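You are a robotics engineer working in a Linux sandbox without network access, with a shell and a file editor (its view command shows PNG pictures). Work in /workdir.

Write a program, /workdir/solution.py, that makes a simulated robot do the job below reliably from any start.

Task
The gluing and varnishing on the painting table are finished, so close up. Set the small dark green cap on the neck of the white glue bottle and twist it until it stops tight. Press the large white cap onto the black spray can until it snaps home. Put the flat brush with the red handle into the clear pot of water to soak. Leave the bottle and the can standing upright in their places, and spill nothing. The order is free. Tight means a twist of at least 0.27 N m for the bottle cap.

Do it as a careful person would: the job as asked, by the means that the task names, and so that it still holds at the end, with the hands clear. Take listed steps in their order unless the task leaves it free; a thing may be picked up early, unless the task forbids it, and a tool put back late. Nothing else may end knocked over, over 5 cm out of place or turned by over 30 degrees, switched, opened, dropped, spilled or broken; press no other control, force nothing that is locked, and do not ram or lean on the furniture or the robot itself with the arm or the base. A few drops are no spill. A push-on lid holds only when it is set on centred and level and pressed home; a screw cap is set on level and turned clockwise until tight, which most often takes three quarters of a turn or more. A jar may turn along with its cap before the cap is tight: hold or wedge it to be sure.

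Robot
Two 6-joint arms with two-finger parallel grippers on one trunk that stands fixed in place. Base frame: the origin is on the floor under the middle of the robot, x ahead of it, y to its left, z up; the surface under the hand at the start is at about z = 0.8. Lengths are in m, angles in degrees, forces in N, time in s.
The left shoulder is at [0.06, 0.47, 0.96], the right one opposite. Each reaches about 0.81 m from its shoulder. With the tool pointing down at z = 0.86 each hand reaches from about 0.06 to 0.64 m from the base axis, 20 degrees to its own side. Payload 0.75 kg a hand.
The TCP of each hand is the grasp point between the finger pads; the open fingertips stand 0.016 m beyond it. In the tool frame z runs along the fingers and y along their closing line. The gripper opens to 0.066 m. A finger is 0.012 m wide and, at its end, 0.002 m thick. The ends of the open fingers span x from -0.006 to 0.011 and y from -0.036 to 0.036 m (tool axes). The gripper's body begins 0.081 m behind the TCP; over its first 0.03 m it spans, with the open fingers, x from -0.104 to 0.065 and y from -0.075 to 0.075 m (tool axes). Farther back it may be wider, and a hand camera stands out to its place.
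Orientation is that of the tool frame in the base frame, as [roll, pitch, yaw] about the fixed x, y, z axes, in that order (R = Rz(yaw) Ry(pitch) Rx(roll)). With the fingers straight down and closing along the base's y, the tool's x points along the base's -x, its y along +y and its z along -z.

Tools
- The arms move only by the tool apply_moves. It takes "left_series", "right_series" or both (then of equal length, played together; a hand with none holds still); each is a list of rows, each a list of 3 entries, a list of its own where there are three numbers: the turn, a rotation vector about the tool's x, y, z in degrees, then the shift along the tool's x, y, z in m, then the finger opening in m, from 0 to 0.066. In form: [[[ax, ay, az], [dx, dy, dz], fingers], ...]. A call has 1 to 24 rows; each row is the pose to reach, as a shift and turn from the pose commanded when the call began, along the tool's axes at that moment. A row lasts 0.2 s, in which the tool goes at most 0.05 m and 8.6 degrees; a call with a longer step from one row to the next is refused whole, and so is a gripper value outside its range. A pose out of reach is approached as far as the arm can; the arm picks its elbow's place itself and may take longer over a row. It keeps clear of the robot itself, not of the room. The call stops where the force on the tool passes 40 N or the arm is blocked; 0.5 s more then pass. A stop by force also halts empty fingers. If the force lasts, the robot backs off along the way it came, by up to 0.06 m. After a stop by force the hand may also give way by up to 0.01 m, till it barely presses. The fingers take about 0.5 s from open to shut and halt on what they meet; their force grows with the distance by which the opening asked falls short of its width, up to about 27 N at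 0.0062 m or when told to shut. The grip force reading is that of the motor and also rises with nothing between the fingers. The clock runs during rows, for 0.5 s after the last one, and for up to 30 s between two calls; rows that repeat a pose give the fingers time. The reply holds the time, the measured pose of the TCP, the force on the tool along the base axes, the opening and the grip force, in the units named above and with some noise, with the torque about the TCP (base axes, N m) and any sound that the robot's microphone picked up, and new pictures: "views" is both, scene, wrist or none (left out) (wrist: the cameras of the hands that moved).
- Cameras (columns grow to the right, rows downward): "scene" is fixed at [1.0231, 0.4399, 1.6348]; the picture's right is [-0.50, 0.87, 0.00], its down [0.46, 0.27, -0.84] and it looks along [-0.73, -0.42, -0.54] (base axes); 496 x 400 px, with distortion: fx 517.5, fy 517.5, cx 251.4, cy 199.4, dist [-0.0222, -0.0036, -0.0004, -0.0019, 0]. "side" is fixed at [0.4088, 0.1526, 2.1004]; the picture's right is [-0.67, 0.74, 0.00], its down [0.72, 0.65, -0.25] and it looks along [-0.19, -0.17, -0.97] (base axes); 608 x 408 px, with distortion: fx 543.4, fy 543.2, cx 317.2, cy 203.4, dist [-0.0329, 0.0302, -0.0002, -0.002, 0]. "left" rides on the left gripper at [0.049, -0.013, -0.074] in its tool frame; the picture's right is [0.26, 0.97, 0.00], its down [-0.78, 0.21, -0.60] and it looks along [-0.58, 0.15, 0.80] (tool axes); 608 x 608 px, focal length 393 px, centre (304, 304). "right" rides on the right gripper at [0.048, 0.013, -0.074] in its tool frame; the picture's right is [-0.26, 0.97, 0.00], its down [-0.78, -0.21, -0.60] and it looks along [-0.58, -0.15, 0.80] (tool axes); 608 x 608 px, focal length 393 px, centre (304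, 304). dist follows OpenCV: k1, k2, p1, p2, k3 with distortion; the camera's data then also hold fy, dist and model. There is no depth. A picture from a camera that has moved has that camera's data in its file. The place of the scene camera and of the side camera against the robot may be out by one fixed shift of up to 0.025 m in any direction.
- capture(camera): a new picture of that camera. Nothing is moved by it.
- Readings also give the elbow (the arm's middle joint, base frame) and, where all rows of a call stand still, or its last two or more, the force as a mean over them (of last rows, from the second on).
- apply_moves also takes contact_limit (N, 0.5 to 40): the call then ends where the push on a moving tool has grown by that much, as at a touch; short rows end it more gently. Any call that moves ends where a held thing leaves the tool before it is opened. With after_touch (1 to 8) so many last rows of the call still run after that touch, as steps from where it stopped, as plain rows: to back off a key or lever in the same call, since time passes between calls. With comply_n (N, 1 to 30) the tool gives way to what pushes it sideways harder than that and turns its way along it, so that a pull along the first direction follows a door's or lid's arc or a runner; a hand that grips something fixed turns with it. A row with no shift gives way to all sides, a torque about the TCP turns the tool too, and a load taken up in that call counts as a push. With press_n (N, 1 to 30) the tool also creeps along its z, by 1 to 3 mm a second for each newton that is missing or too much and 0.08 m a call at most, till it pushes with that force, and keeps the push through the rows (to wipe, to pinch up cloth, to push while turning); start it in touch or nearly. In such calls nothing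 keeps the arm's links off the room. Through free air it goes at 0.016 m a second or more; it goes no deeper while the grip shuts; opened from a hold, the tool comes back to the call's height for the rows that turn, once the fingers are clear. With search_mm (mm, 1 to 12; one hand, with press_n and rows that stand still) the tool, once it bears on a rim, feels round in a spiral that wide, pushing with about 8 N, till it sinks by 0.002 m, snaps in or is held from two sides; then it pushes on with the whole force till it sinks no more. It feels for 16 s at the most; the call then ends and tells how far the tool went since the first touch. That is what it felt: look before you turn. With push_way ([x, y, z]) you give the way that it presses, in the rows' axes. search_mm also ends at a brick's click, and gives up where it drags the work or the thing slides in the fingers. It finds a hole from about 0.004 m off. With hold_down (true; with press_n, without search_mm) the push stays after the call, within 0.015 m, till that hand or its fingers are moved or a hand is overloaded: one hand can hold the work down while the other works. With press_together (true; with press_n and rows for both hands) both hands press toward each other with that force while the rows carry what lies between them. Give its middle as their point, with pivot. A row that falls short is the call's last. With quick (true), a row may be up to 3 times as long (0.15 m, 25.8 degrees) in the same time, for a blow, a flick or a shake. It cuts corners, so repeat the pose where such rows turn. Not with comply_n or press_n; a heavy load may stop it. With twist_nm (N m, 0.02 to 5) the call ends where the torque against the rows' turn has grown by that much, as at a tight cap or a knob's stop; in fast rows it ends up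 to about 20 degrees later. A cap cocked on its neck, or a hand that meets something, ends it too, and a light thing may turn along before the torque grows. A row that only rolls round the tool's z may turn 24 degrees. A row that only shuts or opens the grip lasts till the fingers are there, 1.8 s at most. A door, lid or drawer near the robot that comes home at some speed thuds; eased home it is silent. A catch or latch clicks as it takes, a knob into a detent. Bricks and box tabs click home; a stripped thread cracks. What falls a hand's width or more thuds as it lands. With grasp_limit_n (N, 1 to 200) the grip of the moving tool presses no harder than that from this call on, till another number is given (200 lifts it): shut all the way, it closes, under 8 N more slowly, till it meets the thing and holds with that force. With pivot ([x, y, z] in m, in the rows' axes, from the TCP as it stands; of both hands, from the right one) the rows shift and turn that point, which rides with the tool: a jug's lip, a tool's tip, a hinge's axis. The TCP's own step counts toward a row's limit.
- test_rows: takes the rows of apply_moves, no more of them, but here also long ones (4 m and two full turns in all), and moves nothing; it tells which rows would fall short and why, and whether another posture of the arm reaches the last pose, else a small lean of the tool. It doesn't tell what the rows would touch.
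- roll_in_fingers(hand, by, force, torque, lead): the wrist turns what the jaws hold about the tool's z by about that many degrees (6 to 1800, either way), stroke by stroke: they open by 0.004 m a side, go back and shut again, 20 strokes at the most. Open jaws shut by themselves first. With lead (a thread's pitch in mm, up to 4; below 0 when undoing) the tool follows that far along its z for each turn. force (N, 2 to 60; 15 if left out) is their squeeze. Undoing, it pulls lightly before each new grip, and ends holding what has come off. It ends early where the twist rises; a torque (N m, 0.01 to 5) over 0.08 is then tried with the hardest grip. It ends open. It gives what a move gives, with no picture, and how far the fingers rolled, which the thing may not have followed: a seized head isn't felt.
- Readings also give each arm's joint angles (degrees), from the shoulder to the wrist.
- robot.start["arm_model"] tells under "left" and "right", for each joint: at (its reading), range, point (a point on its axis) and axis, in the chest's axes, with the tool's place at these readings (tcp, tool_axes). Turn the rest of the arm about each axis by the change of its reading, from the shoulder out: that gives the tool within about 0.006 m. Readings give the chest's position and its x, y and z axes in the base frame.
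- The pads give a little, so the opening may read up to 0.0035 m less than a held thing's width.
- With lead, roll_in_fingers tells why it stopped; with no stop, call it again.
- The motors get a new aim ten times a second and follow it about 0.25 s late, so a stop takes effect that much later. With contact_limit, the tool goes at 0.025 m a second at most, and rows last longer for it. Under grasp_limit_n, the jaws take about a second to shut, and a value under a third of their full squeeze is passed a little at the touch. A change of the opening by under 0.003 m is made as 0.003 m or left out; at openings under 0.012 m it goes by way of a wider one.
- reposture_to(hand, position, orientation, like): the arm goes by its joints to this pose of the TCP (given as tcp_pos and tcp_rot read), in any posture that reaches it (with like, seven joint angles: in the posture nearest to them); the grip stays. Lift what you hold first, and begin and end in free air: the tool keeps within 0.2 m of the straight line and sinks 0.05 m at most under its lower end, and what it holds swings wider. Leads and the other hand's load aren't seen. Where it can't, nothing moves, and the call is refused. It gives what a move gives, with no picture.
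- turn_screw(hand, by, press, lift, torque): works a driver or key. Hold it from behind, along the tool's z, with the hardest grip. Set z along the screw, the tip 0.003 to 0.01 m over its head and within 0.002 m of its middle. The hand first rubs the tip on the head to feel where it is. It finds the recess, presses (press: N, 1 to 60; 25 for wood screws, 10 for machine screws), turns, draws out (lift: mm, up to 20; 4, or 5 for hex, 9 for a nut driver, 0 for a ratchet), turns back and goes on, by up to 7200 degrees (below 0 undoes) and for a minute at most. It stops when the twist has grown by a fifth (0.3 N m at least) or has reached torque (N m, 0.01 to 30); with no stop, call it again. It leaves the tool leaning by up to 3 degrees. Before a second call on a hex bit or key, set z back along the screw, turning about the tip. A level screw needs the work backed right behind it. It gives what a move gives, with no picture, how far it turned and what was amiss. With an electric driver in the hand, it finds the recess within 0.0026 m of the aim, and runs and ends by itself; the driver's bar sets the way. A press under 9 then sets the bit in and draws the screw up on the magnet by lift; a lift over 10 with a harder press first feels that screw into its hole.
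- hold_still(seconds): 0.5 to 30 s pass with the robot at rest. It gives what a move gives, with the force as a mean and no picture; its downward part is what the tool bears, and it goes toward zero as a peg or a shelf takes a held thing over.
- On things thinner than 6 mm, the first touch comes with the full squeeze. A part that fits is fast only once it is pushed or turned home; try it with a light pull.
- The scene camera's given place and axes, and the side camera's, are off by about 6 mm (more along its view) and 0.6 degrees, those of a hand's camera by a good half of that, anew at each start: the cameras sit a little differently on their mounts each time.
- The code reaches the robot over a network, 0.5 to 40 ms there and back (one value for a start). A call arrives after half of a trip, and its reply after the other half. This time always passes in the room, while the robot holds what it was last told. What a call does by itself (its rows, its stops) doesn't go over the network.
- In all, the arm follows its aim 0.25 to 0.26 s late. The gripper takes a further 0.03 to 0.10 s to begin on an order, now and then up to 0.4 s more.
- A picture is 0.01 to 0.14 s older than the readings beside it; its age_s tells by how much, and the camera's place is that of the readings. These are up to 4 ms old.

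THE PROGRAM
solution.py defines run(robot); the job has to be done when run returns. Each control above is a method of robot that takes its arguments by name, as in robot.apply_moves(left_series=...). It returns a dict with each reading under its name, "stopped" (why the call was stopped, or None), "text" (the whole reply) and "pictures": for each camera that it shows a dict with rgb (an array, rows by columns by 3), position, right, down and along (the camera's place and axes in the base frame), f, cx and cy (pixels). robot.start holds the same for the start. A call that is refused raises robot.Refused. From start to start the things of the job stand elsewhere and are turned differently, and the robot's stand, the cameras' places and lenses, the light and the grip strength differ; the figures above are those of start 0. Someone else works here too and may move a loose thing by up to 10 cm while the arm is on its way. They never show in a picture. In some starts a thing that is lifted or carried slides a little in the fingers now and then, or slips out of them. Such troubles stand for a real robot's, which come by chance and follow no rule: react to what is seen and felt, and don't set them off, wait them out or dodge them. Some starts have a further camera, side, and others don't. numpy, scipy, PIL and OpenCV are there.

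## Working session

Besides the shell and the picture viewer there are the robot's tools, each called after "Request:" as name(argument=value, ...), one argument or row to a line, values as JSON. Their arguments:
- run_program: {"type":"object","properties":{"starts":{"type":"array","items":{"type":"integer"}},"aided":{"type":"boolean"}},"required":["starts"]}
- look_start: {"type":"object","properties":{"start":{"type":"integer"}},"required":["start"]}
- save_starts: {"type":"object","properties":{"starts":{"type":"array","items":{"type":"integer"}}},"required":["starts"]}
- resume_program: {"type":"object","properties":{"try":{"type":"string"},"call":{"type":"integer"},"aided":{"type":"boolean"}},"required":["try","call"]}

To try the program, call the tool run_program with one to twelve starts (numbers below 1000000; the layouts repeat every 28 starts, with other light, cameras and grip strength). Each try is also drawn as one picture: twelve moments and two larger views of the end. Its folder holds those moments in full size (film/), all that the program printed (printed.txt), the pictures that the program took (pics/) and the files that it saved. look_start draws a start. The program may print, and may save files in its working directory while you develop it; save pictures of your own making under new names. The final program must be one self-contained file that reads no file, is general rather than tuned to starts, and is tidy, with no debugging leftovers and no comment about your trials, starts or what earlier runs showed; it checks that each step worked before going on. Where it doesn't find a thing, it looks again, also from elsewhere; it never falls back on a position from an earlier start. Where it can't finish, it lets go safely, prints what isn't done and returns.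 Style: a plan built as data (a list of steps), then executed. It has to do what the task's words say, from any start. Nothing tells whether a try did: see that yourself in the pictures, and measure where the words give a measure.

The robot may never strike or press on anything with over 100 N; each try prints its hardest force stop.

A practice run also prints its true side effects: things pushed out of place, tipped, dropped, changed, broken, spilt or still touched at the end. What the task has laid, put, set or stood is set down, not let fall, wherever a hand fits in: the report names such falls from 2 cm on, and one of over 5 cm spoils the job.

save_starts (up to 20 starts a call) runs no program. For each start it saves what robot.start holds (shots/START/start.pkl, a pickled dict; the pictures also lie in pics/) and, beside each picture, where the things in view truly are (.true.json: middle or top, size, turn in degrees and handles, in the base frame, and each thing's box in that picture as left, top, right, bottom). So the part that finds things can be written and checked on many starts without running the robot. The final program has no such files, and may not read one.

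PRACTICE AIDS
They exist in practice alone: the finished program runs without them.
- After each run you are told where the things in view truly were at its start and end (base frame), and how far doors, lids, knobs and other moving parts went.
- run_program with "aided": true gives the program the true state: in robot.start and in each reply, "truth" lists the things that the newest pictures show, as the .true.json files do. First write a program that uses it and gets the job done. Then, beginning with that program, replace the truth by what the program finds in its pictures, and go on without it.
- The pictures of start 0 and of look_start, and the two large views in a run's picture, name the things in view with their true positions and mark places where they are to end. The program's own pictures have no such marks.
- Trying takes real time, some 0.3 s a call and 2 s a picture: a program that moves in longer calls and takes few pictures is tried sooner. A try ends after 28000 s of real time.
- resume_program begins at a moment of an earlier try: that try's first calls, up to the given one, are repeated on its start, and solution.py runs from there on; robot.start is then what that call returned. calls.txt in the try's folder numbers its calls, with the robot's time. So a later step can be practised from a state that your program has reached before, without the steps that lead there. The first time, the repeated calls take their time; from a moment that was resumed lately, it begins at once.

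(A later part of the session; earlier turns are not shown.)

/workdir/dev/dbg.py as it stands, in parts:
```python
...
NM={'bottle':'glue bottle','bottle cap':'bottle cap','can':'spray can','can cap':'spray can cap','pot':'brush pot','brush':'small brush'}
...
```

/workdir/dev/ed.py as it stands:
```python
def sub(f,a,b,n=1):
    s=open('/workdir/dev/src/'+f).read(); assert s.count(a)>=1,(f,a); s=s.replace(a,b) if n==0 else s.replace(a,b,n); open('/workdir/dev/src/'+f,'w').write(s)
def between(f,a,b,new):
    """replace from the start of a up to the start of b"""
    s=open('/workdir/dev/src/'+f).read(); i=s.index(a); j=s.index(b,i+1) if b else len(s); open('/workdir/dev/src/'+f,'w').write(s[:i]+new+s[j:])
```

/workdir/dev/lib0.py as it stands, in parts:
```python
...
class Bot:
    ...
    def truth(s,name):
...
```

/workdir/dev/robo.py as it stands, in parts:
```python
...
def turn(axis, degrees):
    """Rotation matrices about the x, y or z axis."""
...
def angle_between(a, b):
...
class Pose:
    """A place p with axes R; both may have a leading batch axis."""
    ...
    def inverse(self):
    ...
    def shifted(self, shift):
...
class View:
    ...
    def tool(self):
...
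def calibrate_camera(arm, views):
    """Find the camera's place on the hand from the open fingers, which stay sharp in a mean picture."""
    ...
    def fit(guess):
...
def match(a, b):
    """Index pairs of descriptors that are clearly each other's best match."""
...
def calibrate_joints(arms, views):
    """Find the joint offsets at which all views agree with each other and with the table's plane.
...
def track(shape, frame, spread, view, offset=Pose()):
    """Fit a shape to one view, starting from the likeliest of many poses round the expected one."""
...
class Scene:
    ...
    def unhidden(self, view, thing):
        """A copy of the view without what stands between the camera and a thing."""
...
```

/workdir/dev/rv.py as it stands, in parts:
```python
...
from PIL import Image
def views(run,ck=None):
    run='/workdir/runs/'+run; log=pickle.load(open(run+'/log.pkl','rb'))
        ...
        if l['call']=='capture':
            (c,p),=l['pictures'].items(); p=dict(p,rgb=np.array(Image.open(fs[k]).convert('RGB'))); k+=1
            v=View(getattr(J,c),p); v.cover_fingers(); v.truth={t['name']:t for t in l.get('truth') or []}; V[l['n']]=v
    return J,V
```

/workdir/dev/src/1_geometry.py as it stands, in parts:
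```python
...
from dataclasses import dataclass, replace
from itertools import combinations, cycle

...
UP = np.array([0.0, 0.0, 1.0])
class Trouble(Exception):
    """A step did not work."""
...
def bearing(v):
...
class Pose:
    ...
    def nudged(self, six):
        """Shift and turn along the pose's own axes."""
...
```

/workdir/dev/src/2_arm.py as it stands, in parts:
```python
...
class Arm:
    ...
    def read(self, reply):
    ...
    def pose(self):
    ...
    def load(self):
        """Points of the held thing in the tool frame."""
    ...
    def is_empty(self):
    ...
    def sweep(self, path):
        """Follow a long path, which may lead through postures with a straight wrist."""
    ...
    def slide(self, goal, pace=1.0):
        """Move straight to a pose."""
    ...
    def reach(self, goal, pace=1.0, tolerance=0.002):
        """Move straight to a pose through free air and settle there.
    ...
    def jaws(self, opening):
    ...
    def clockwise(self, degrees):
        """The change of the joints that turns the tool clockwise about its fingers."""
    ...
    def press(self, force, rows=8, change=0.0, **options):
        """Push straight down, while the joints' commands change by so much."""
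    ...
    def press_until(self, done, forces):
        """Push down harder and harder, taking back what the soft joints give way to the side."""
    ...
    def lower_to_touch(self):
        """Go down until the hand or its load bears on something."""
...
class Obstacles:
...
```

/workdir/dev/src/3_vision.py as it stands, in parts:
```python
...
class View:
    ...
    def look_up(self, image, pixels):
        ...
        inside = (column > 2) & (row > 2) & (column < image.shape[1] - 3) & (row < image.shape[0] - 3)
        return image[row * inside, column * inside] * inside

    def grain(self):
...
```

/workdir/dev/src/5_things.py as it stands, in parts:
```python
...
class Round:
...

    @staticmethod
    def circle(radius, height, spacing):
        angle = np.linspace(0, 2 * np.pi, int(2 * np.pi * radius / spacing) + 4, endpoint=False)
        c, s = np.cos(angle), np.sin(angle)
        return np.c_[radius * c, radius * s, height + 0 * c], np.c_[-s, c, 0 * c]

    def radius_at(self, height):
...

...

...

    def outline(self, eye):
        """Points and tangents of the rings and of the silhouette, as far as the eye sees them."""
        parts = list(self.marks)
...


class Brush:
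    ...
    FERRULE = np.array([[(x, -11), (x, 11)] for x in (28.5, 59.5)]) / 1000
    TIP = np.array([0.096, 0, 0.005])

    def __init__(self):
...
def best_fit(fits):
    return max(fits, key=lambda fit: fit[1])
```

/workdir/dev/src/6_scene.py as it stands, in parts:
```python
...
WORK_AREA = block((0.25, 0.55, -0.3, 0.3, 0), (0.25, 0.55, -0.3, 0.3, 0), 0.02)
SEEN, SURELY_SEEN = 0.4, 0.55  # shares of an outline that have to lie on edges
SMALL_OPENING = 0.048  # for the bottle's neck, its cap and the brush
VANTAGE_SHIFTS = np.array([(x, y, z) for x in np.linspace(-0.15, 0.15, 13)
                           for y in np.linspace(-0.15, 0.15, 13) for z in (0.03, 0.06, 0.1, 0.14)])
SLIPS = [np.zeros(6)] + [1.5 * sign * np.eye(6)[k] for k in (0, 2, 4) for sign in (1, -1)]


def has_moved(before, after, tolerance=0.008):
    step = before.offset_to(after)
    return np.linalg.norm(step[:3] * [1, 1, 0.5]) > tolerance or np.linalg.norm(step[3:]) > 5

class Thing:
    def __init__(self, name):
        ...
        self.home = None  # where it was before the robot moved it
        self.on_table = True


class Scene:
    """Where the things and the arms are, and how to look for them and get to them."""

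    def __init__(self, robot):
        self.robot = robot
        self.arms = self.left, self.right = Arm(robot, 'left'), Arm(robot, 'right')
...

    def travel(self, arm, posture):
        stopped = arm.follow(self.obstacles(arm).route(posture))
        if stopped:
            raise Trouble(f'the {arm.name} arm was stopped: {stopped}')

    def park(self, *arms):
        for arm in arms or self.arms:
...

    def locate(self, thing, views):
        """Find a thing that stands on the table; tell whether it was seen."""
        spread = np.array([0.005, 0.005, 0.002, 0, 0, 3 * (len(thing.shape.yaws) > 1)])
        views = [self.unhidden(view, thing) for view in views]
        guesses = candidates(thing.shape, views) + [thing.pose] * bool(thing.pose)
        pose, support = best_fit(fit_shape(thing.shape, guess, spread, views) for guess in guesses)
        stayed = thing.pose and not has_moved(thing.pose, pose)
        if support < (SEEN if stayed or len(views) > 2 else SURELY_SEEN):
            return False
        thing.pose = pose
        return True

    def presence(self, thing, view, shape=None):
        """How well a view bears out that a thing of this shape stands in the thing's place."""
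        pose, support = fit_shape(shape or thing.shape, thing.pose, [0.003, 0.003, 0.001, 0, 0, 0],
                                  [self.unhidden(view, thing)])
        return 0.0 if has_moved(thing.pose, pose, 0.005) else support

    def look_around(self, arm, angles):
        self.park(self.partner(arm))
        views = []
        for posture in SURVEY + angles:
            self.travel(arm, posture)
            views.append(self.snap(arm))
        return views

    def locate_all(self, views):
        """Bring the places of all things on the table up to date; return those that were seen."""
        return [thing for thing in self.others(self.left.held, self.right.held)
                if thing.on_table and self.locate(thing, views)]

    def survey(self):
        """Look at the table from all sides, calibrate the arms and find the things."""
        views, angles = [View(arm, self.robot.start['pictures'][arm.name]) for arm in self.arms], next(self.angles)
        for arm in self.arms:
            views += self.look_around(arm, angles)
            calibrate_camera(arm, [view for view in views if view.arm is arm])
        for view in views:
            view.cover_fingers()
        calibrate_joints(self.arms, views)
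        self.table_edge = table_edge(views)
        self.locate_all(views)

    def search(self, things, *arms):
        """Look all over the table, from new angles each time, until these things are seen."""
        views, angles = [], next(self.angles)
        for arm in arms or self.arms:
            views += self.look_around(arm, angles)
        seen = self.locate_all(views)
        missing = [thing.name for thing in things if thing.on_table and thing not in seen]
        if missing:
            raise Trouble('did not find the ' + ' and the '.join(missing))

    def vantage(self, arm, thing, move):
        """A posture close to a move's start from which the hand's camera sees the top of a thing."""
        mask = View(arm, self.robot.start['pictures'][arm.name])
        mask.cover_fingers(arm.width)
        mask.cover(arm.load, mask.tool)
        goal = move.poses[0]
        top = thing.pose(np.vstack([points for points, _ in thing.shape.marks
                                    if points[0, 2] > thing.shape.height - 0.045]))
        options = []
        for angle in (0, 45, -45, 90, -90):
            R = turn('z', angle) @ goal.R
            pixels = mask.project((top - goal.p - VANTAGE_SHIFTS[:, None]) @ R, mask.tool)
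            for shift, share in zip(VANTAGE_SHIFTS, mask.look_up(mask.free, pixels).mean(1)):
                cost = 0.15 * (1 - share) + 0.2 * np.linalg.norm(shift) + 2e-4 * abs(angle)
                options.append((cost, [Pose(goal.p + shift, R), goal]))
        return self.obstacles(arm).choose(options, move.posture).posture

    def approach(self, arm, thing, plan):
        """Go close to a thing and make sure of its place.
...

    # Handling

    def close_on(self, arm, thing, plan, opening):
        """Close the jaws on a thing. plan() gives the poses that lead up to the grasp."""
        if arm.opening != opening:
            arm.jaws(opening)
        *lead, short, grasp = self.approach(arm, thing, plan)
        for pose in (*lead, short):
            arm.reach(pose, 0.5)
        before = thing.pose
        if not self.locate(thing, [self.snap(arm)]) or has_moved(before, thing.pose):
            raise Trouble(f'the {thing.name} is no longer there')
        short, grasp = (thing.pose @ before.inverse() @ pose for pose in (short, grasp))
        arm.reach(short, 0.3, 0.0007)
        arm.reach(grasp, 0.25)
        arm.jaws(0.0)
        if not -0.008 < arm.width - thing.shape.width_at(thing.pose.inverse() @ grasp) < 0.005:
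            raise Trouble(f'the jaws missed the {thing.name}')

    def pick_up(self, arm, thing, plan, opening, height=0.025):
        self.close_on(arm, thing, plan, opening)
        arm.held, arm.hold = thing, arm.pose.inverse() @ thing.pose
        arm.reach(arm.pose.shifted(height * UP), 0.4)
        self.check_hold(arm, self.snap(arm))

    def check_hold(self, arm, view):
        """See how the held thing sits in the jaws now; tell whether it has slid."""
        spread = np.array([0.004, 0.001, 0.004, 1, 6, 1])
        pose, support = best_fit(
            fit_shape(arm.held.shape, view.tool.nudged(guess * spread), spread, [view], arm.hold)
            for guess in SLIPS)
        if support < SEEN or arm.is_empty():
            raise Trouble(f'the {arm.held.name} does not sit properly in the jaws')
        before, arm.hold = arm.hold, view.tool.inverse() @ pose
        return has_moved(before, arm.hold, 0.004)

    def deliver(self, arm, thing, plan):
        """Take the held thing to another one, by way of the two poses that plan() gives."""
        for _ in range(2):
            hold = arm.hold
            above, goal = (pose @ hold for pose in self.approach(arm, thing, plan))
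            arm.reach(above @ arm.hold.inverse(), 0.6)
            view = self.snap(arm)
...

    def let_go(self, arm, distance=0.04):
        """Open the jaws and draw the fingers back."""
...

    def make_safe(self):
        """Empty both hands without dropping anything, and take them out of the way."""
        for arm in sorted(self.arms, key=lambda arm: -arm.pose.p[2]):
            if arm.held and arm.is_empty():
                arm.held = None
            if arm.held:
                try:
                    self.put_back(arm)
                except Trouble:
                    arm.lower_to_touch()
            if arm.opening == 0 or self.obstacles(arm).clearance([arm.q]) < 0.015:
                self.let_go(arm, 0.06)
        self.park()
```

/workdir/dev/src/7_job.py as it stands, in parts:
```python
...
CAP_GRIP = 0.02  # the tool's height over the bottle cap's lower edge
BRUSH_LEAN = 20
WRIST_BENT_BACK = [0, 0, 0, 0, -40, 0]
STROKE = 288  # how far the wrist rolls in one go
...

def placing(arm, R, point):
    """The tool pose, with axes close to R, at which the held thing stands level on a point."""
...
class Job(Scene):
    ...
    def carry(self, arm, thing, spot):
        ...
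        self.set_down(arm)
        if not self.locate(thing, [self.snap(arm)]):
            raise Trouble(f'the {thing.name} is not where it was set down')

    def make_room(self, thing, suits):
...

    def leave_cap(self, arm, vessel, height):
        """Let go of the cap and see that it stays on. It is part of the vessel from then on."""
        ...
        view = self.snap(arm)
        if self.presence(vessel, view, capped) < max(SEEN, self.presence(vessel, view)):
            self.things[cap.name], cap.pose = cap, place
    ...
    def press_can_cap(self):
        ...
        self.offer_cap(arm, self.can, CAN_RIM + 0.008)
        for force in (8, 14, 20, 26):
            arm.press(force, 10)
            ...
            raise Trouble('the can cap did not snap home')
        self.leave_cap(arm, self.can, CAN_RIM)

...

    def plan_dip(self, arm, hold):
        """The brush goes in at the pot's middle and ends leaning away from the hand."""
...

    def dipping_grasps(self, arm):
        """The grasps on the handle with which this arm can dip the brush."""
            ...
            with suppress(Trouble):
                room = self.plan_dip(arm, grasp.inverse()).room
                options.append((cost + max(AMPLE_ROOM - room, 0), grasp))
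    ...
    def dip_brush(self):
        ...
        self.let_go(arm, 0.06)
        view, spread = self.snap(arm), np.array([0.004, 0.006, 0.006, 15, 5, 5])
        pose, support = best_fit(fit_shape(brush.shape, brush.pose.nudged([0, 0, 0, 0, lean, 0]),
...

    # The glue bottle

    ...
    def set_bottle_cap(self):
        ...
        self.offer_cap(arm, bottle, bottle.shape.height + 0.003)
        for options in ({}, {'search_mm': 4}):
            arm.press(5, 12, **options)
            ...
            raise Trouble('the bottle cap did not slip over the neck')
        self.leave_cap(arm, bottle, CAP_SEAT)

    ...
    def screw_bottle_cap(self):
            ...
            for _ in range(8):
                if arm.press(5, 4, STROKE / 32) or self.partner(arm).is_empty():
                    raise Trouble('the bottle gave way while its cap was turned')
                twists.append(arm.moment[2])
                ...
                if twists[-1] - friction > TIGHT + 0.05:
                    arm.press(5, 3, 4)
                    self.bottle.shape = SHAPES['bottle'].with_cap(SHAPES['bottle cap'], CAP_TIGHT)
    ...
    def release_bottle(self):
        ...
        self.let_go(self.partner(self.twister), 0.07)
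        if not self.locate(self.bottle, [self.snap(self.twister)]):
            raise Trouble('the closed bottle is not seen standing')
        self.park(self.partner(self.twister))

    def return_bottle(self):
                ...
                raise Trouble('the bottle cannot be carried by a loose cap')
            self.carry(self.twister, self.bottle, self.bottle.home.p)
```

```bash
cd /workdir/dev && cat > t4.py <<'E'
from rv import *
import sys,time
np.set_printoptions(precision=1,suppress=True,linewidth=200)
rng=np.random.default_rng(1)
def num(s): return np.array(eval(s))
for run in sys.argv[1:]:
    J0,V=views(run,'/workdir/runs/'+run+'/ck_033.pkl'); log={l['n']:l for l in pickle.load(open('/workdir/runs/'+run+'/log.pkl','rb'))}
    cks=sorted(glob.glob('/workdir/runs/'+run+'/ck_*.pkl'))
    for line in open('/workdir/runs/'+run+'/dev.txt'):
        m=re.match(r' *(\d+) locate (.*) 1 (True|False) sup (\S+) p (\[.*?\]) moved (\[.*?\]) err (\[.*?\])',line)
        h=re.match(r' *(\d+) hold (.*) sup (\S+) p (\[.*?\]) change (\[.*?\]) (\[.*?\]) w (\S+) truth (.*)',line)
        if not (m or h): continue
        n=int((m or h)[1]); v=V[n]
        J=pickle.load(open([c for c in cks if int(c[-7:-4])<n][-1],'rb'))[0]
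        for k in range(n+1):
            if 'left_tcp_pos' in log.get(k,{}): last=log[k]
        for a in J.arms: a.read(last)
        v.arm=getattr(J,v.arm.name)
        if m:
            t=J.things.get(m[2]); tt=v.truth.get(NM[m[2]])
            if not t or not tt or tt.get('tilt',0)>3 or np.abs(num(m[7])).max()>20 and m[2]!='can': continue
            if v.arm.held is t: v.arm.held=None
            R=turn('z',tt['yaw']) if t.name=='brush' else np.eye(3)
            p=num(m[5]) if np.abs(num(m[7])).max()<20 else t.pose.p
            t.pose=Pose([*p[:2],.8],R); u=J.unhidden(v,t); out=[]; neg=[]
            sp=np.array([.006,.006,.0015,0,0,4*(t.name=='brush')]); t0=time.time()
            for d in (0,.008,.016):
                ang=rng.uniform(0,6.3); P,s=track(t.shape,t.pose.shifted(d*np.array([np.cos(ang),np.sin(ang),0])),sp,u)
                out.append('%.2f(%.0f)'%(s,1e3*np.linalg.norm((P.p-p)[:2])))
            dt=(time.time()-t0)/3
            for k in range(4):
                ang=rng.uniform(0,6.3); neg.append('%.2f'%track(t.shape,t.pose.shifted(rng.uniform(.06,.1)*np.array([np.cos(ang),np.sin(ang),0])),sp,u)[1])
            print(run[4:],n,'loc',t.name,'old',m[4],'new',*out,'neg',*neg,'%.1fs'%dt,flush=True)
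        elif h[2]=='can cap':
            sh=SHAPES[h[2]]; p0=(num(h[4])-num(h[5]))/1e3
            hold=v.arm.hold if v.arm.held else Pose(p0,v.tool.R.T)
            P,s=track(sh,v.tool,np.array([.005,.001,.005,1,5,1]),v,hold); c,_,tilt=eval(h[8])
            print(run[4:],n,'hold',h[2],'old',h[3],'new %.2f'%s,'p',(v.tool.inverse()@P).p*1e3,'err',(P([[0,0,.027]])[0]-c)*1e3,'tilt %.0f/%d'%(angle_between(P.axis,UP),tilt),flush=True)
E
export OMP_NUM_THREADS=1; (timeout 550 python t4.py 026_start5 026_start19 > /tmp/a.txt 2>&1 &  timeout 550 python t4.py 026_start10 026_start24 > /tmp/b.txt 2>&1; wait); cat /tmp/a.txt /tmp/b.txt
```

```text
start5 35 loc can cap old 0.91 new 0.91(0) 0.91(0) 0.91(0) neg 0.27 0.29 0.28 0.18 0.2s
start5 38 loc can cap old 0.79 new 0.86(0) 0.85(0) 0.87(0) neg 0.32 0.22 0.32 0.37 0.2s
start5 47 hold can cap old 0.59 new 0.86 p [ 2.6 -0.5 39.5] err [8.3 0.3 0.5] tilt 1/0
start5 50 hold can cap old 0.81 new 0.87 p [ 2.7 -0.4 39.6] err [ 7.4 -0.9  2.4] tilt 5/5
start5 52 hold can cap old 0.84 new 0.90 p [ 2.7 -0.4 39.6] err [ 7.1 -1.4  2.8] tilt 0/1
start5 52 loc can old 0.79 new 0.79(0) 0.78(0) 0.78(0) neg 0.28 0.52 0.20 0.26 0.2s
start5 55 hold can cap old 0.78 new 0.85 p [ 2.7 -0.4 39.5] err [ 8.1 -0.8  2. ] tilt 7/8
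start5 66 loc brush old 0.7 new 0.69(0) 0.69(0) 0.69(0) neg 0.35 0.32 0.25 0.28 0.1s
start5 69 loc brush old 0.59 new 0.58(3) 0.53(1) 0.55(5) neg 0.17 0.16 0.25 0.19 0.1s
start5 94 loc brush old 0.55 new 0.62(0) 0.61(0) 0.57(0) neg 0.16 0.33 0.19 0.18 0.1s
start5 98 loc brush old 0.69 new 0.71(0) 0.72(0) 0.74(0) neg 0.25 0.34 0.22 0.27 0.1s
start5 102 loc brush old 0.83 new 0.82(0) 0.82(0) 0.82(0) neg 0.22 0.00 0.19 0.12 0.1s
start5 248 loc bottle old 0.81 new 0.83(0) 0.83(0) 0.82(0) neg 0.23 0.17 0.18 0.28 0.1s
start5 252 loc bottle old 0.8 new 0.81(0) 0.80(0) 0.80(0) neg 0.21 0.22 0.31 0.27 0.1s
start5 277 loc bottle old 0.76 new 0.77(0) 0.77(0) 0.76(0) neg 0.25 0.23 0.46 0.06 0.1s
start5 279 loc bottle cap old 0.77 new 0.78(0) 0.77(0) 0.77(0) neg 0.22 0.15 0.00 0.00 0.1s
start5 281 loc bottle cap old 0.84 new 0.85(0) 0.85(0) 0.86(0) neg 0.29 0.34 0.17 0.15 0.1s
start5 295 loc bottle old 0.77 new 0.76(0) 0.77(0) 0.77(0) neg 0.21 0.21 0.39 0.25 0.2s
start5 309 loc bottle old 0.53 new 0.54(0) 0.53(0) 0.50(0) neg 0.35 0.33 0.36 0.29 0.2s
start10 35 loc can cap old 0.75 new 0.73(0) 0.73(0) 0.75(0) neg 0.26 0.12 0.22 0.28 0.1s
start10 39 loc can cap old 0.61 new 0.50(1) 0.50(2) 0.63(0) neg 0.27 0.37 0.36 0.45 0.1s
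start10 50 hold can cap old 0.42 new 0.70 p [19.   0.4 42.5] err [-2.5  0.7  0.6] tilt 3/0
start10 53 hold can cap old 0.47 new 0.75 p [19.2  0.2 42.4] err [-3.1  1.3 -0.3] tilt 2/1
start10 55 hold can cap old 0.77 new 0.80 p [19.4 -0.1 42.5] err [-1.2  0.6  0.2] tilt 6/4
start10 55 loc can old 0.71 new 0.76(0) 0.77(0) 0.76(0) neg 0.16 0.20 0.24 0.26 0.2s
start10 58 hold can cap old 0.73 new 0.75 p [19.3 -0.  42.7] err [-2.1  1.  -0.2] tilt 8/6
start10 77 hold can cap old 0.2 new 0.29 p [-2.5  1.  30.3] err [ 4.2  5.1 -5.5] tilt 5/3
start10 121 loc can cap old 0.75 new 0.74(0) 0.76(0) 0.74(0) neg 0.33 0.18 0.18 0.22 0.1s
start10 127 loc can cap old 0.56 new 0.50(2) 0.52(2) 0.51(2) neg 0.47 0.52 0.52 0.44 0.1s
start10 133 hold can cap old 0.8 new 0.85 p [28.9 -0.7 32.7] err [-0.6  0.8  1.6] tilt 1/0
start10 137 hold can cap old 0.79 new 0.94 p [30.6  0.2 32.1] err [-4.   2.6  0. ] tilt 4/2
start10 137 loc can old 0.63 new 0.55(3) 0.58(2) 0.58(2) neg 0.40 0.47 0.26 0.26 0.2s
start10 140 hold can cap old 0.8 new 0.96 p [31.   0.2 32.5] err [-1.9  1.4  0. ] tilt 2/3
```

```bash
cd /workdir/dev && python - <<'E'
s=open('rv.py').read()
s=s.replace("def views(run,ck=None):","def views(run,ck=None,only=None):")
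s=s.replace("""            (c,p),=l['pictures'].items(); p=dict(p,rgb=np.array(Image.open(fs[k]).convert('RGB'))); k+=1
""","""            k+=1
            if only is not None and l['n'] not in only: continue
            (c,p),=l['pictures'].items(); p=dict(p,rgb=np.array(Image.open(fs[k-1]).convert('RGB')))
""")
open('rv.py','w').write(s)
s=open('t4.py').read()
s=s.replace("J0,V=views(run,'/workdir/runs/'+run+'/ck_033.pkl')","J0,V=views(run,'/workdir/runs/'+run+'/ck_033.pkl',{int(f.split('/')[-1][:3]) for f in glob.glob('/workdir/runs/'+run+'/ov/*')})")
open('t4.py','w').write(s)
E
export OMP_NUM_THREADS=1; (timeout 550 python t4.py 026_start19 > /tmp/a.txt 2>&1 &  timeout 550 python t4.py 026_start24 > /tmp/b.txt 2>&1; wait); cat /tmp/a.txt /tmp/b.txt | sed 's/start//' | awk '{ if ($3=="hold" || $0 ~ /0\.[45][0-9]/) print }' | cut -c1-120
```

```text
19 39 loc can cap old 0.64 new 0.64(0) 0.64(0) 0.64(0) neg 0.41 0.27 0.32 0.29 0.2s
19 50 hold can cap old 0.3 new 0.86 p [12.9 -0.3 42.2] err [2.4 6.1 0.2] tilt 2/1
19 51 hold can cap old 0.3 new 0.88 p [13.  -0.4 42.4] err [ 2.5  6.2 -0.1] tilt 2/1
19 96 loc can cap old 0.86 new 0.86(0) 0.86(0) 0.86(0) neg 0.33 0.45 0.17 0.24 0.2s
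19 99 loc can cap old 0.49 new 0.57(0) 0.73(0) 0.61(0) neg 0.25 0.34 0.22 0.21 0.2s
19 110 hold can cap old 0.81 new 0.88 p [23.1 -0.1 38.4] err [ 3.   6.4 -0.5] tilt 1/0
19 113 hold can cap old 0.79 new 0.81 p [22.9 -0.1 37.9] err [2.1 5.9 1.3] tilt 1/2
19 113 loc can old 0.66 new 0.66(0) 0.65(0) 0.65(0) neg 0.25 0.39 0.40 0.45 0.3s
19 117 hold can cap old 0.75 new 0.83 p [22.9 -0.  37.6] err [1.6 6.9 0.6] tilt 1/2
19 119 hold can cap old 0.76 new 0.82 p [23.2 -0.1 37.5] err [2.1 6.1 0.6] tilt 1/2
19 119 loc can old 0.67 new 0.67(0) 0.66(0) 0.65(0) neg 0.45 0.20 0.28 0.44 0.3s
19 122 hold can cap old 0.81 new 0.88 p [23.  -0.1 37.6] err [1.5 6.8 0.5] tilt 0/2
19 140 hold can cap old 0.85 new 0.92 p [28.3  0.2 39. ] err [ 2.6  5.9 -0.8] tilt 9/8
19 194 loc can cap old 0.45 new 0.50(0) 0.51(0) 0.51(0) neg 0.26 0.32 0.30 0.30 0.2s
19 202 hold can cap old 0.88 new 0.92 p [24.6 -0.1 36.5] err [ 2.4  6.4 -0.3] tilt 1/0
19 205 hold can cap old 0.77 new 0.85 p [24.6 -0.1 35.3] err [2.2 6.2 1.3] tilt 1/1
19 205 loc can old 0.74 new 0.74(0) 0.74(0) 0.68(0) neg 0.27 0.32 0.48 0.25 0.2s
19 209 hold can cap old 0.74 new 0.94 p [24.6 -0.1 35.3] err [2.  6.2 0.8] tilt 0/3
19 211 hold can cap old 0.73 new 0.81 p [24.6 -0.1 35.3] err [2.9 6.6 1.3] tilt 2/2
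19 211 loc can old 0.78 new 0.76(0) 0.74(0) 0.75(0) neg 0.73 0.48 0.30 0.64 0.2s
19 214 hold can cap old 0.79 new 0.89 p [24.7 -0.1 36.1] err [1.5 6.6 0.2] tilt 1/2
19 289 loc brush old 0.72 new 0.74(0) 0.74(0) 0.75(0) neg 0.38 0.41 0.22 0.41 0.2s
19 343 loc brush old 0.76 new 0.76(0) 0.77(0) 0.76(0) neg 0.32 0.34 0.29 0.40 0.2s
19 347 loc brush old 0.74 new 0.77(0) 0.76(0) 0.77(0) neg 0.37 0.42 0.30 0.29 0.2s
19 404 loc brush old 0.69 new 0.69(0) 0.69(0) 0.70(0) neg 0.48 0.36 0.25 0.48 0.2s
19 408 loc brush old 0.75 new 0.76(0) 0.75(0) 0.75(0) neg 0.41 0.33 0.27 0.22 0.2s
19 422 loc pot old 0.74 new 0.72(0) 0.72(0) 0.72(0) neg 0.24 0.21 0.40 0.19 0.2s
19 442 loc bottle old 0.57 new 0.70(1) 0.51(1) 0.70(2) neg 0.00 0.00 0.28 0.29 0.2s
19 445 loc bottle old 0.57 new 0.59(0) 0.61(0) 0.59(0) neg 0.26 0.37 0.29 0.34 0.2s
19 547 loc bottle old 0.61 new 0.59(0) 0.59(0) 0.60(0) neg 0.29 0.28 0.27 0.28 0.3s
19 564 loc bottle old 0.92 new 0.92(0) 0.92(0) 0.92(0) neg 0.20 0.19 0.23 0.41 0.2s
19 656 loc bottle old 0.92 new 0.90(0) 0.91(0) 0.47(22) neg 0.19 0.25 0.18 0.17 0.2s
19 676 loc bottle old 0.86 new 0.87(0) 0.87(0) 0.86(0) neg 0.31 0.42 0.36 0.25 0.2s
24 36 loc can cap old 0.75 new 0.74(0) 0.74(0) 0.73(0) neg 0.31 0.34 0.33 0.47 0.1s
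24 43 loc can cap old 0.81 new 0.90(0) 0.90(0) 0.90(0) neg 0.34 0.32 0.42 0.24 0.1s
24 52 hold can cap old 0.36 new 0.86 p [14.8 -0.7 41.8] err [1.  2.8 1.6] tilt 1/1
24 53 hold can cap old 0.35 new 0.87 p [14.8 -0.7 41.8] err [1.1 3.4 1.1] tilt 1/1
24 98 loc can cap old 0.82 new 0.79(0) 0.78(0) 0.78(0) neg 0.39 0.28 0.43 0.26 0.1s
24 104 loc can cap old 0.51 new 0.60(0) 0.58(0) 0.61(0) neg 0.49 0.37 0.16 0.40 0.1s
24 111 hold can cap old 0.66 new 0.76 p [32.8  0.2 31.1] err [2.2 4.  1.1] tilt 2/0
24 113 hold can cap old 0.67 new 0.69 p [32.7  0.3 30.9] err [2.1 1.6 2.9] tilt 0/2
24 116 hold can cap old 0.62 new 0.70 p [33.   0.2 31.1] err [2.8 3.7 1.8] tilt 1/1
24 118 hold can cap old 0.62 new 0.68 p [32.9  0.2 30.7] err [2.5 1.5 2.5] tilt 1/3
24 121 hold can cap old 0.68 new 0.78 p [33.2  0.4 30.9] err [2.5 3.8 1.5] tilt 1/1
24 176 hold can cap old 0.76 new 0.81 p [35.2  0.1 23.6] err [2.5 2.4 1.9] tilt 11/11
24 222 loc can cap old 0.77 new 0.76(0) 0.77(0) 0.77(0) neg 0.33 0.24 0.30 0.42 0.2s
24 239 hold can cap old 0.32 new 0.82 p [17.4 -0.1 39.4] err [1.4 2.7 1.5] tilt 2/1
24 240 hold can cap old 0.36 new 0.82 p [17.4 -0.  39.4] err [2.  3.5 1.5] tilt 2/1
24 253 loc brush old 0.6 new 0.66(2) 0.65(2) 0.66(2) neg 0.25 0.30 0.45 0.15 0.2s
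24 618 loc bottle old 0.6 new 0.60(0) 0.60(0) 0.64(0) neg 0.44 0.38 0.22 0.34 0.3s
```

```bash
cd /workdir/dev && python - <<'E'
from ed import *
f='6_scene.py'
sub(f,"SEEN, SURELY_SEEN = 0.4, 0.55  # shares of an outline that have to lie on edges\n","GLIMPSED, SEEN, SURELY_SEEN = 0.3, 0.42, 0.55  # shares of an outline that have to lie on edges\n")
between(f,"SLIPS = [","\n\ndef has_moved","""VANTAGE_TURNS = [(yaw, pitch) for yaw in (0, 45, -45, 90, -90) for pitch in (0, 25, -25, 50, -50)]
SLIP = np.array([0.005, 0.001, 0.005, 1, 5, 1])  # how a thing may have shifted and turned in the jaws
""")
sub(f,"""        self.on_table = True

""","""        self.on_table = True

    @property
    def spread(self):
        \"\"\"How far it may be from where it was last seen.\"\"\"
        return np.array([0.006, 0.006, 0.0015, 0, 0, 4 * (len(self.shape.yaws) > 1)])

""")
between(f,"    def travel(","    def park(","""    def travel(self, arm, posture):
        arm.sweep(self.obstacles(arm).route(posture))

""")
between(f,"    def locate(self","    def look_around","""    def locate(self, thing, views):
        \"\"\"Find a thing anywhere on the table; tell whether it was seen.\"\"\"
        views = [self.unhidden(view, thing) for view in views]
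        guesses = [guess for guess in candidates(thing.shape, views)
                   if guess.p[0] > self.table_edge and thing.shape.has_colour(views, guess)]
        for poses, needed in (([thing.pose] * bool(thing.pose), SURELY_SEEN),
                              (guesses, SEEN), ([thing.pose] * bool(thing.pose), GLIMPSED)):
            pose, support = best_fit(fit_shape(thing.shape, pose, thing.spread, views) for pose in poses)
            if support >= needed:
                thing.pose = pose
                return True
        return False

    def spot(self, thing, view):
        \"\"\"Look for a thing close to its place; tell whether it was seen.\"\"\"
        pose, support = track(thing.shape, thing.pose, thing.spread, self.unhidden(view, thing))
        if support < (SURELY_SEEN if has_moved(thing.pose, pose) else SEEN):
            return False
        thing.pose = pose
        return True

    def confirm(self, arm, thing):
        \"\"\"Make sure that a thing is still close to its place; tell how far it has shifted.\"\"\"
        before = thing.pose
        if not self.spot(thing, self.snap(arm)):
            raise Trouble(f'the {thing.name} is not where it should be')
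        return np.linalg.norm((thing.pose.p - before.p)[:2])

    def presence(self, thing, view, shape):
        \"\"\"How well a view bears out that a thing of this shape stands in the thing's place.\"\"\"
        pose, support = track(shape, thing.pose, thing.spread / 3, self.unhidden(view, thing))
        return 0.0 if has_moved(thing.pose, pose) else support

""")
between(f,"    def survey(self","    # Handling",'''    def survey(self):
        """Look at the table from all sides, calibrate the arms and find the things."""
        views = [View(arm, self.robot.start['pictures'][arm.name]) for arm in self.arms]
        views += self.look_around()
        for arm in self.arms:
            calibrate_camera(arm, [view for view in views if view.arm is arm])
        for view in views:
            view.cover_fingers()
        calibrate_joints(self.arms, views)
        self.table_edge = table_edge(views)
        self.locate_all(views)

    def search(self, things):
        """Look all over the table once more for these things."""
        seen = self.locate_all(self.look_around())
        missing = [thing.name for thing in things if thing.on_table and thing not in seen]
        if missing:
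            raise Trouble('did not find the ' + ' and the '.join(missing))

    def vantage(self, arm, thing, move):
        """A posture close to a move's start from which the hand's camera sees the top of a thing."""
        mask = View(arm, self.robot.start['pictures'][arm.name])
        mask.cover_fingers(arm.width)
        mask.cover(arm.load, mask.tool)
        goal = move.poses[0]
        top = thing.pose(np.vstack([points[::3] for points, _ in thing.shape.marks
                                    if points[0, 2] > thing.shape.height - 0.045]))
        options = []
        for yaw, pitch in VANTAGE_TURNS:
            R = turn('z', yaw) @ goal.R @ turn('y', pitch)
            pixels = mask.project((top - goal.p - VANTAGE_SHIFTS[:, None]) @ R, mask.tool)
            shares = mask.look_up(mask.free, pixels).mean(1)
            costs = (0.15 * (1 - shares) + 0.2 * np.linalg.norm(VANTAGE_SHIFTS, axis=1)
                     + 2e-4 * abs(yaw) + 5e-4 * abs(pitch))
            options += [(cost, [Pose(goal.p + shift, R), goal])
                        for cost, shift in zip(costs[shares > 0.5], VANTAGE_SHIFTS[shares > 0.5])]
        return self.obstacles(arm).choose(options, move.posture).posture

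    def approach(self, arm, thing, plan):
        """Go close to a thing and make sure of its place.

        plan() gives the move to be made there. Its poses are returned in the thing's frame: those
        of the tool or, if the hand holds something, those of its load.
        """
        searches = 0
        for _ in range(5):
            move, before, hold = plan(), thing.pose, arm.hold if arm.held else Pose()
            self.travel(arm, self.vantage(arm, thing, move))
            view = self.snap(arm)
            slid = arm.held and self.check_hold(arm, view)
            if not self.spot(thing, view):
                searches += 1
                if searches > 1 or self.partner(arm).opening == 0:
                    break
                self.search([thing])
            elif not slid and not has_moved(before, thing.pose):
                return [before.inverse() @ pose @ hold for pose in move.poses]
        raise Trouble(f'could not make sure where the {thing.name} is')

''')
between(f,"    def look_around","    def locate_all",'''    def look_around(self):
        """Views of the table from both hands, at new angles each time."""
        views, angles = [], next(self.angles)
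        for arm in self.arms:
            self.park(self.partner(arm))
            for posture in SURVEY + angles:
                self.travel(arm, posture)
                views.append(self.snap(arm))
        self.park()
        return views

''')
between(f,"    def close_on(","    def let_go(",'''    def close_on(self, arm, thing, plan, opening):
        """Close the jaws on a thing. plan() gives the poses that lead up to the grasp."""
        if arm.opening != opening:
            arm.jaws(opening)
        *lead, short, grasp = self.approach(arm, thing, plan)
        width = thing.shape.width_at(grasp)
        for pose in (*lead, short):
            arm.reach(thing.pose @ pose, 0.5)
        self.confirm(arm, thing)
        arm.reach(thing.pose @ short, 0.3, 0.0007)
        for _ in range(4):
            arm.reach(thing.pose @ grasp, 0.25)
            if opening - width > 0.005 or self.confirm(arm, thing) < 0.002:
                break
        arm.jaws(0.0)
        if not -0.008 < arm.width - width < 0.005:
            raise Trouble(f'the jaws missed the {thing.name}')

    def pick_up(self, arm, thing, plan, opening, height=0.025):
        self.close_on(arm, thing, plan, opening)
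        arm.held, arm.hold = thing, arm.pose.inverse() @ thing.pose
        arm.reach(arm.pose.shifted(height * UP), 0.4)
        self.check_hold(arm, self.snap(arm))

    def check_hold(self, arm, view):
        """See how the held thing sits in the jaws now; tell whether it has slid."""
        for spread in (SLIP, SLIP * [2.5, 1, 2.5, 1, 2.5, 1]):
            pose, support = track(arm.held.shape, view.tool, spread, view, arm.hold)
            if support > SURELY_SEEN:
                break
        if support < SEEN or arm.is_empty():
            raise Trouble(f'the {arm.held.name} does not sit properly in the jaws')
        before, arm.hold = arm.hold, view.tool.inverse() @ pose
        return has_moved(before, arm.hold, 0.004)

    def deliver(self, arm, thing, plan):
        """Take the held thing to another one, by way of the two poses that plan() gives."""
        for _ in range(3):
            above, goal = self.approach(arm, thing, plan)
            arm.reach(thing.pose @ above @ arm.hold.inverse(), 0.6)
            view = self.snap(arm)
            if self.check_hold(arm, view):
                continue
            in_sight = self.unhidden(view, thing).trace(thing.shape.outline, thing.pose)[0]
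            if len(in_sight) < 100 or self.presence(thing, view, thing.shape) > GLIMPSED:
                return arm.reach(thing.pose @ goal @ arm.hold.inverse(), 0.3, 0.0007)
        raise Trouble(f'could not line the {arm.held.name} up with the {thing.name}')

    def set_down(self, arm):
        """Lower the held thing to its place on the table and let go of it."""
        thing, place = arm.held, arm.held.pose
        with suppress(Trouble):
            self.check_hold(arm, self.snap(arm))
        arm.reach(place.shifted(0.003 * UP) @ arm.hold.inverse(), 0.4)
        arm.slide(arm.pose.shifted(-0.005 * UP), 0.15)
        self.let_go(arm)
        thing.pose = place

''')
between(f,"    def make_safe(",None,'''    def make_safe(self):
        """Empty both hands without dropping anything, and take them out of the way."""
        for arm in sorted(self.arms, key=lambda arm: -arm.pose.p[2]):
            if arm.held and not arm.is_empty():
                with suppress(Trouble):
                    self.put_back(arm)
            if arm.held and not arm.is_empty():
                with suppress(Trouble):
                    arm.lower_to_touch()
            if arm.is_empty():
                arm.held = None
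            if arm.opening == 0 or self.obstacles(arm).clearance([arm.q]) < 0.015:
                self.let_go(arm, 0.06)
        self.park()


''')
f='5_things.py'
sub(f,'''    def outline(self, eye):
        """Points and tangents of the rings''','''    @staticmethod
    def has_colour(views, pose):
        return True

    def outline(self, eye):
        """Points and tangents of the rings''')
sub(f,'''    def outline(self, eye):
        return [np''','''    def has_colour(self, views, pose):
        """Whether the handle shows red in the views."""
        colours = np.vstack([view.look_up(view.image * view.free[..., None], view.project(self.RED, pose))
                             for view in views])
        red, green, blue = colours[colours.any(1)].T
        return np.sum((red > 1.6 * green) & (red > 1.6 * blue)) > 0.3 * len(red)

    def outline(self, eye):
        return [np''')
sub(f,"    TIP = np.array([0.096, 0, 0.005])\n","    RED = np.array([(x, 0, 8) for x in (-75, -20, -10, 0, 10, 20)]) / 1000\n    TIP = np.array([0.096, 0, 0.005])\n")
sub(f,"return max(fits, key=lambda fit: fit[1])","return max(fits, key=lambda fit: fit[1], default=(None, 0.0))")
sub('3_vision.py',"        return image[row * inside, column * inside] * inside\n","        return (image[row * inside, column * inside].T * inside.T).T\n")
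f='7_job.py'
sub(f,"""        if not self.locate(thing, [self.snap(arm)]):
            raise Trouble(f'the {thing.name} is not where it was set down')
""","""        self.confirm(arm, thing)
""")
sub(f,"max(SEEN, self.presence(vessel, view)):","max(SEEN, self.presence(vessel, view, vessel.shape)):")
between(f,"        for force in (8, 14, 20, 26):","        self.leave_cap(arm, self.can,","""        arm.press_until(lambda: 'snap' in arm.report or self.depth(arm, self.can) < CAN_RIM - 0.012,
                        range(2, 25, 2))
        if 'snap' not in arm.report:
            raise Trouble('the can cap did not snap home')
""")
sub(f,"    def leave_cap(",'''    @staticmethod
    def depth(arm, vessel):
        """The height of the held cap's lower edge on its vessel."""
        return (arm.pose @ arm.hold).p[2] - vessel.pose.p[2]

    def leave_cap(''')
between(f,"        for options in ({}, {'search_mm': 4}):","        self.leave_cap(arm, bottle, CAP_SEAT)","""
        def is_seated():
            return self.depth(arm, bottle) < CAP_SEAT + 0.004

        if not arm.press_until(is_seated, (2, 3, 4, 5)):
            arm.press(5, 12, search_mm=4)
        if not is_seated():
            raise Trouble('the bottle cap did not slip over the neck')
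""")
sub(f,"""                if arm.press(5, 4, STROKE / 32) or self.partner(arm).is_empty():
""","""                arm.press(5, 4, arm.clockwise(STROKE / 8))
                if self.partner(arm).is_empty():
""")
sub(f,"arm.press(5, 3, 4)","arm.press(5, 3, arm.clockwise(12))")
sub(f,"""        if not self.locate(self.bottle, [self.snap(self.twister)]):
            raise Trouble('the closed bottle is not seen standing')
        self.park(self.partner(self.twister))
""","""        self.confirm(self.twister, self.bottle)
""")
sub(f,"""            self.carry(self.twister, self.bottle""","""            self.park(self.partner(self.twister))
            self.carry(self.twister, self.bottle""")
between(f,"    def plan_dip(","    def dipping_grasps",'''    def plan_dip(self, arm, hold, leans=BRUSH_LEANS, step=5):
        """The brush goes in at the pot's middle and ends leaning away from the hand."""
        pot, options = self.pot, []
        for angle, lean in product(range(-150, 151, step), leans):
            frame = Pose(pot.pose.p, turn('z', bearing(arm.shoulder - pot.pose.p) + angle))
            stances = (leaning_brush(lean, 0, pot.shape.height + 0.02),
                       leaning_brush(lean, (lean - 5) / 1000, 0.011))
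            options.append((6e-5 * abs(angle) + 1e-3 * abs(lean - leans[0]),
                            [frame @ stance @ hold.inverse() for stance in stances]))
        return self.obstacles(arm, self.brush, opening=SMALL_OPENING).choose(options)

''')
sub(f,"room = self.plan_dip(arm, grasp.inverse()).room","room = self.plan_dip(arm, grasp.inverse(), BRUSH_LEANS[:1], 15).room")
sub(f,"BRUSH_LEAN = 20\n","BRUSH_LEANS = (20, 25, 12)\n")
sub(f,"def placing(",'''def leaning_brush(lean, ahead, height):
    """The pose, in a pot's frame, of a brush that leans back with its tip so far ahead of the middle."""
    R = turn('y', 90 - lean)
    return Pose([ahead, 0, height] - R @ Brush.TIP, R)


def placing(''')
between(f,"        view, spread = self.snap(arm), np.array","    # The glue bottle",'''        frame = Pose(self.pot.pose.p, turn('z', bearing(brush.pose.R[:, 0])))
        view, spread = self.snap(arm), np.array([0.003, 0.003, 0.002, 2, 2, 12])
        pose, support = track(brush.shape, frame, spread, view, leaning_brush(32, 0.038, 0.006))
        if support < GLIMPSED or not brush.shape.has_colour([view], pose):
            raise Trouble('the brush does not stand in the pot')
        brush.pose, brush.on_table = pose, False

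''')
sub('1_geometry.py',"from itertools import combinations, cycle","from itertools import combinations, cycle, product")
E
python build.py && cat > t5.py <<'E'
from rv import *
import sys,time
np.set_printoptions(precision=3,suppress=True,linewidth=200)
for run,n in (('026_start19',436),('026_start24',281)):
    J,V=views(run,'/workdir/runs/'+run+'/ck_%03d.pkl'%n,{n}); view=V[n]; brush=J.brush
    frame = Pose(J.pot.pose.p, turn('z', bearing(brush.pose.R[:, 0])))
    spread = np.array([0.003, 0.003, 0.002, 2, 2, 12])
    for fr in (frame,frame.nudged([0,0,0,0,0,20]),frame.nudged([0,0,0,0,0,120]),frame.nudged([0,0,0,0,0,180])):
        pose, support = track(brush.shape, fr, spread, view, leaning_brush(32, 0.038, 0.006))
        print(run,support,pose.p,angle_between(pose.R[:,0],-UP),brush.shape.has_colour([view],pose),view.truth['small brush']['centre'])
    print(view.look_up(view.image,view.project(brush.shape.RED,track(brush.shape, frame, spread, view, leaning_brush(32, 0.038, 0.006))[0])).round())
for run,n,name,cap,h in (('026_start5',61,'can','can cap',CAN_RIM),('026_start19',225,'can','can cap',CAN_RIM),('026_start19',506,'bottle','bottle cap',CAP_SEAT),('026_start5',306,'bottle','bottle cap',CAP_SEAT)):
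    J,V=views(run,'/workdir/runs/'+run+'/ck_%03d.pkl'%n,{n}); t=J.things[name]
    print(run,n,J.presence(t,V[n],t.shape),J.presence(t,V[n],SHAPES[name]))
E
python t5.py
```

```text
026_start19 0.8131313131313131 [ 0.484 -0.103  0.888] 30.50536289054477 True [0.481, -0.106, 0.887]
026_start19 0.8181818181818182 [ 0.484 -0.103  0.888] 30.483281431165377 True [0.481, -0.106, 0.887]
026_start19 0.3434343434343434 [ 0.463 -0.079  0.888] 34.74783943435351 True [0.481, -0.106, 0.887]
026_start19 0.4393939393939394 [ 0.462 -0.081  0.889] 35.57049224681255 True [0.481, -0.106, 0.887]
[[ 49.  73. 139.]
 [ 61.  28.  26.]
 [ 62.  26.  23.]
 [ 60.  24.  20.]
 [ 61.  23.  18.]
 [ 56.  20.  17.]]
026_start24 0.797979797979798 [0.386 0.007 0.887] 30.43473533187001 True [0.385, 0.005, 0.887]
026_start24 0.803030303030303 [0.386 0.007 0.887] 30.443277492290118 True [0.385, 0.005, 0.887]
026_start24 0.2828282828282828 [0.363 0.028 0.887] 35.86710120481988 True [0.385, 0.005, 0.887]
026_start24 0.3939393939393939 [0.363 0.027 0.887] 36.410554873983834 True [0.385, 0.005, 0.887]
[[ 52.  65. 108.]
 [ 56.  25.  21.]
 [ 59.  25.  20.]
 [ 59.  21.  17.]
 [ 60.  22.  17.]
 [ 52.  17.  12.]]
026_start5 61 0.5833333333333334 0.4095940959409594
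026_start19 225 0.6533333333333333 0.2626728110599078
026_start19 506 0.7322175732217573 0.5377777777777778
026_start5 306 0.8181818181818182 0.6425339366515838
```

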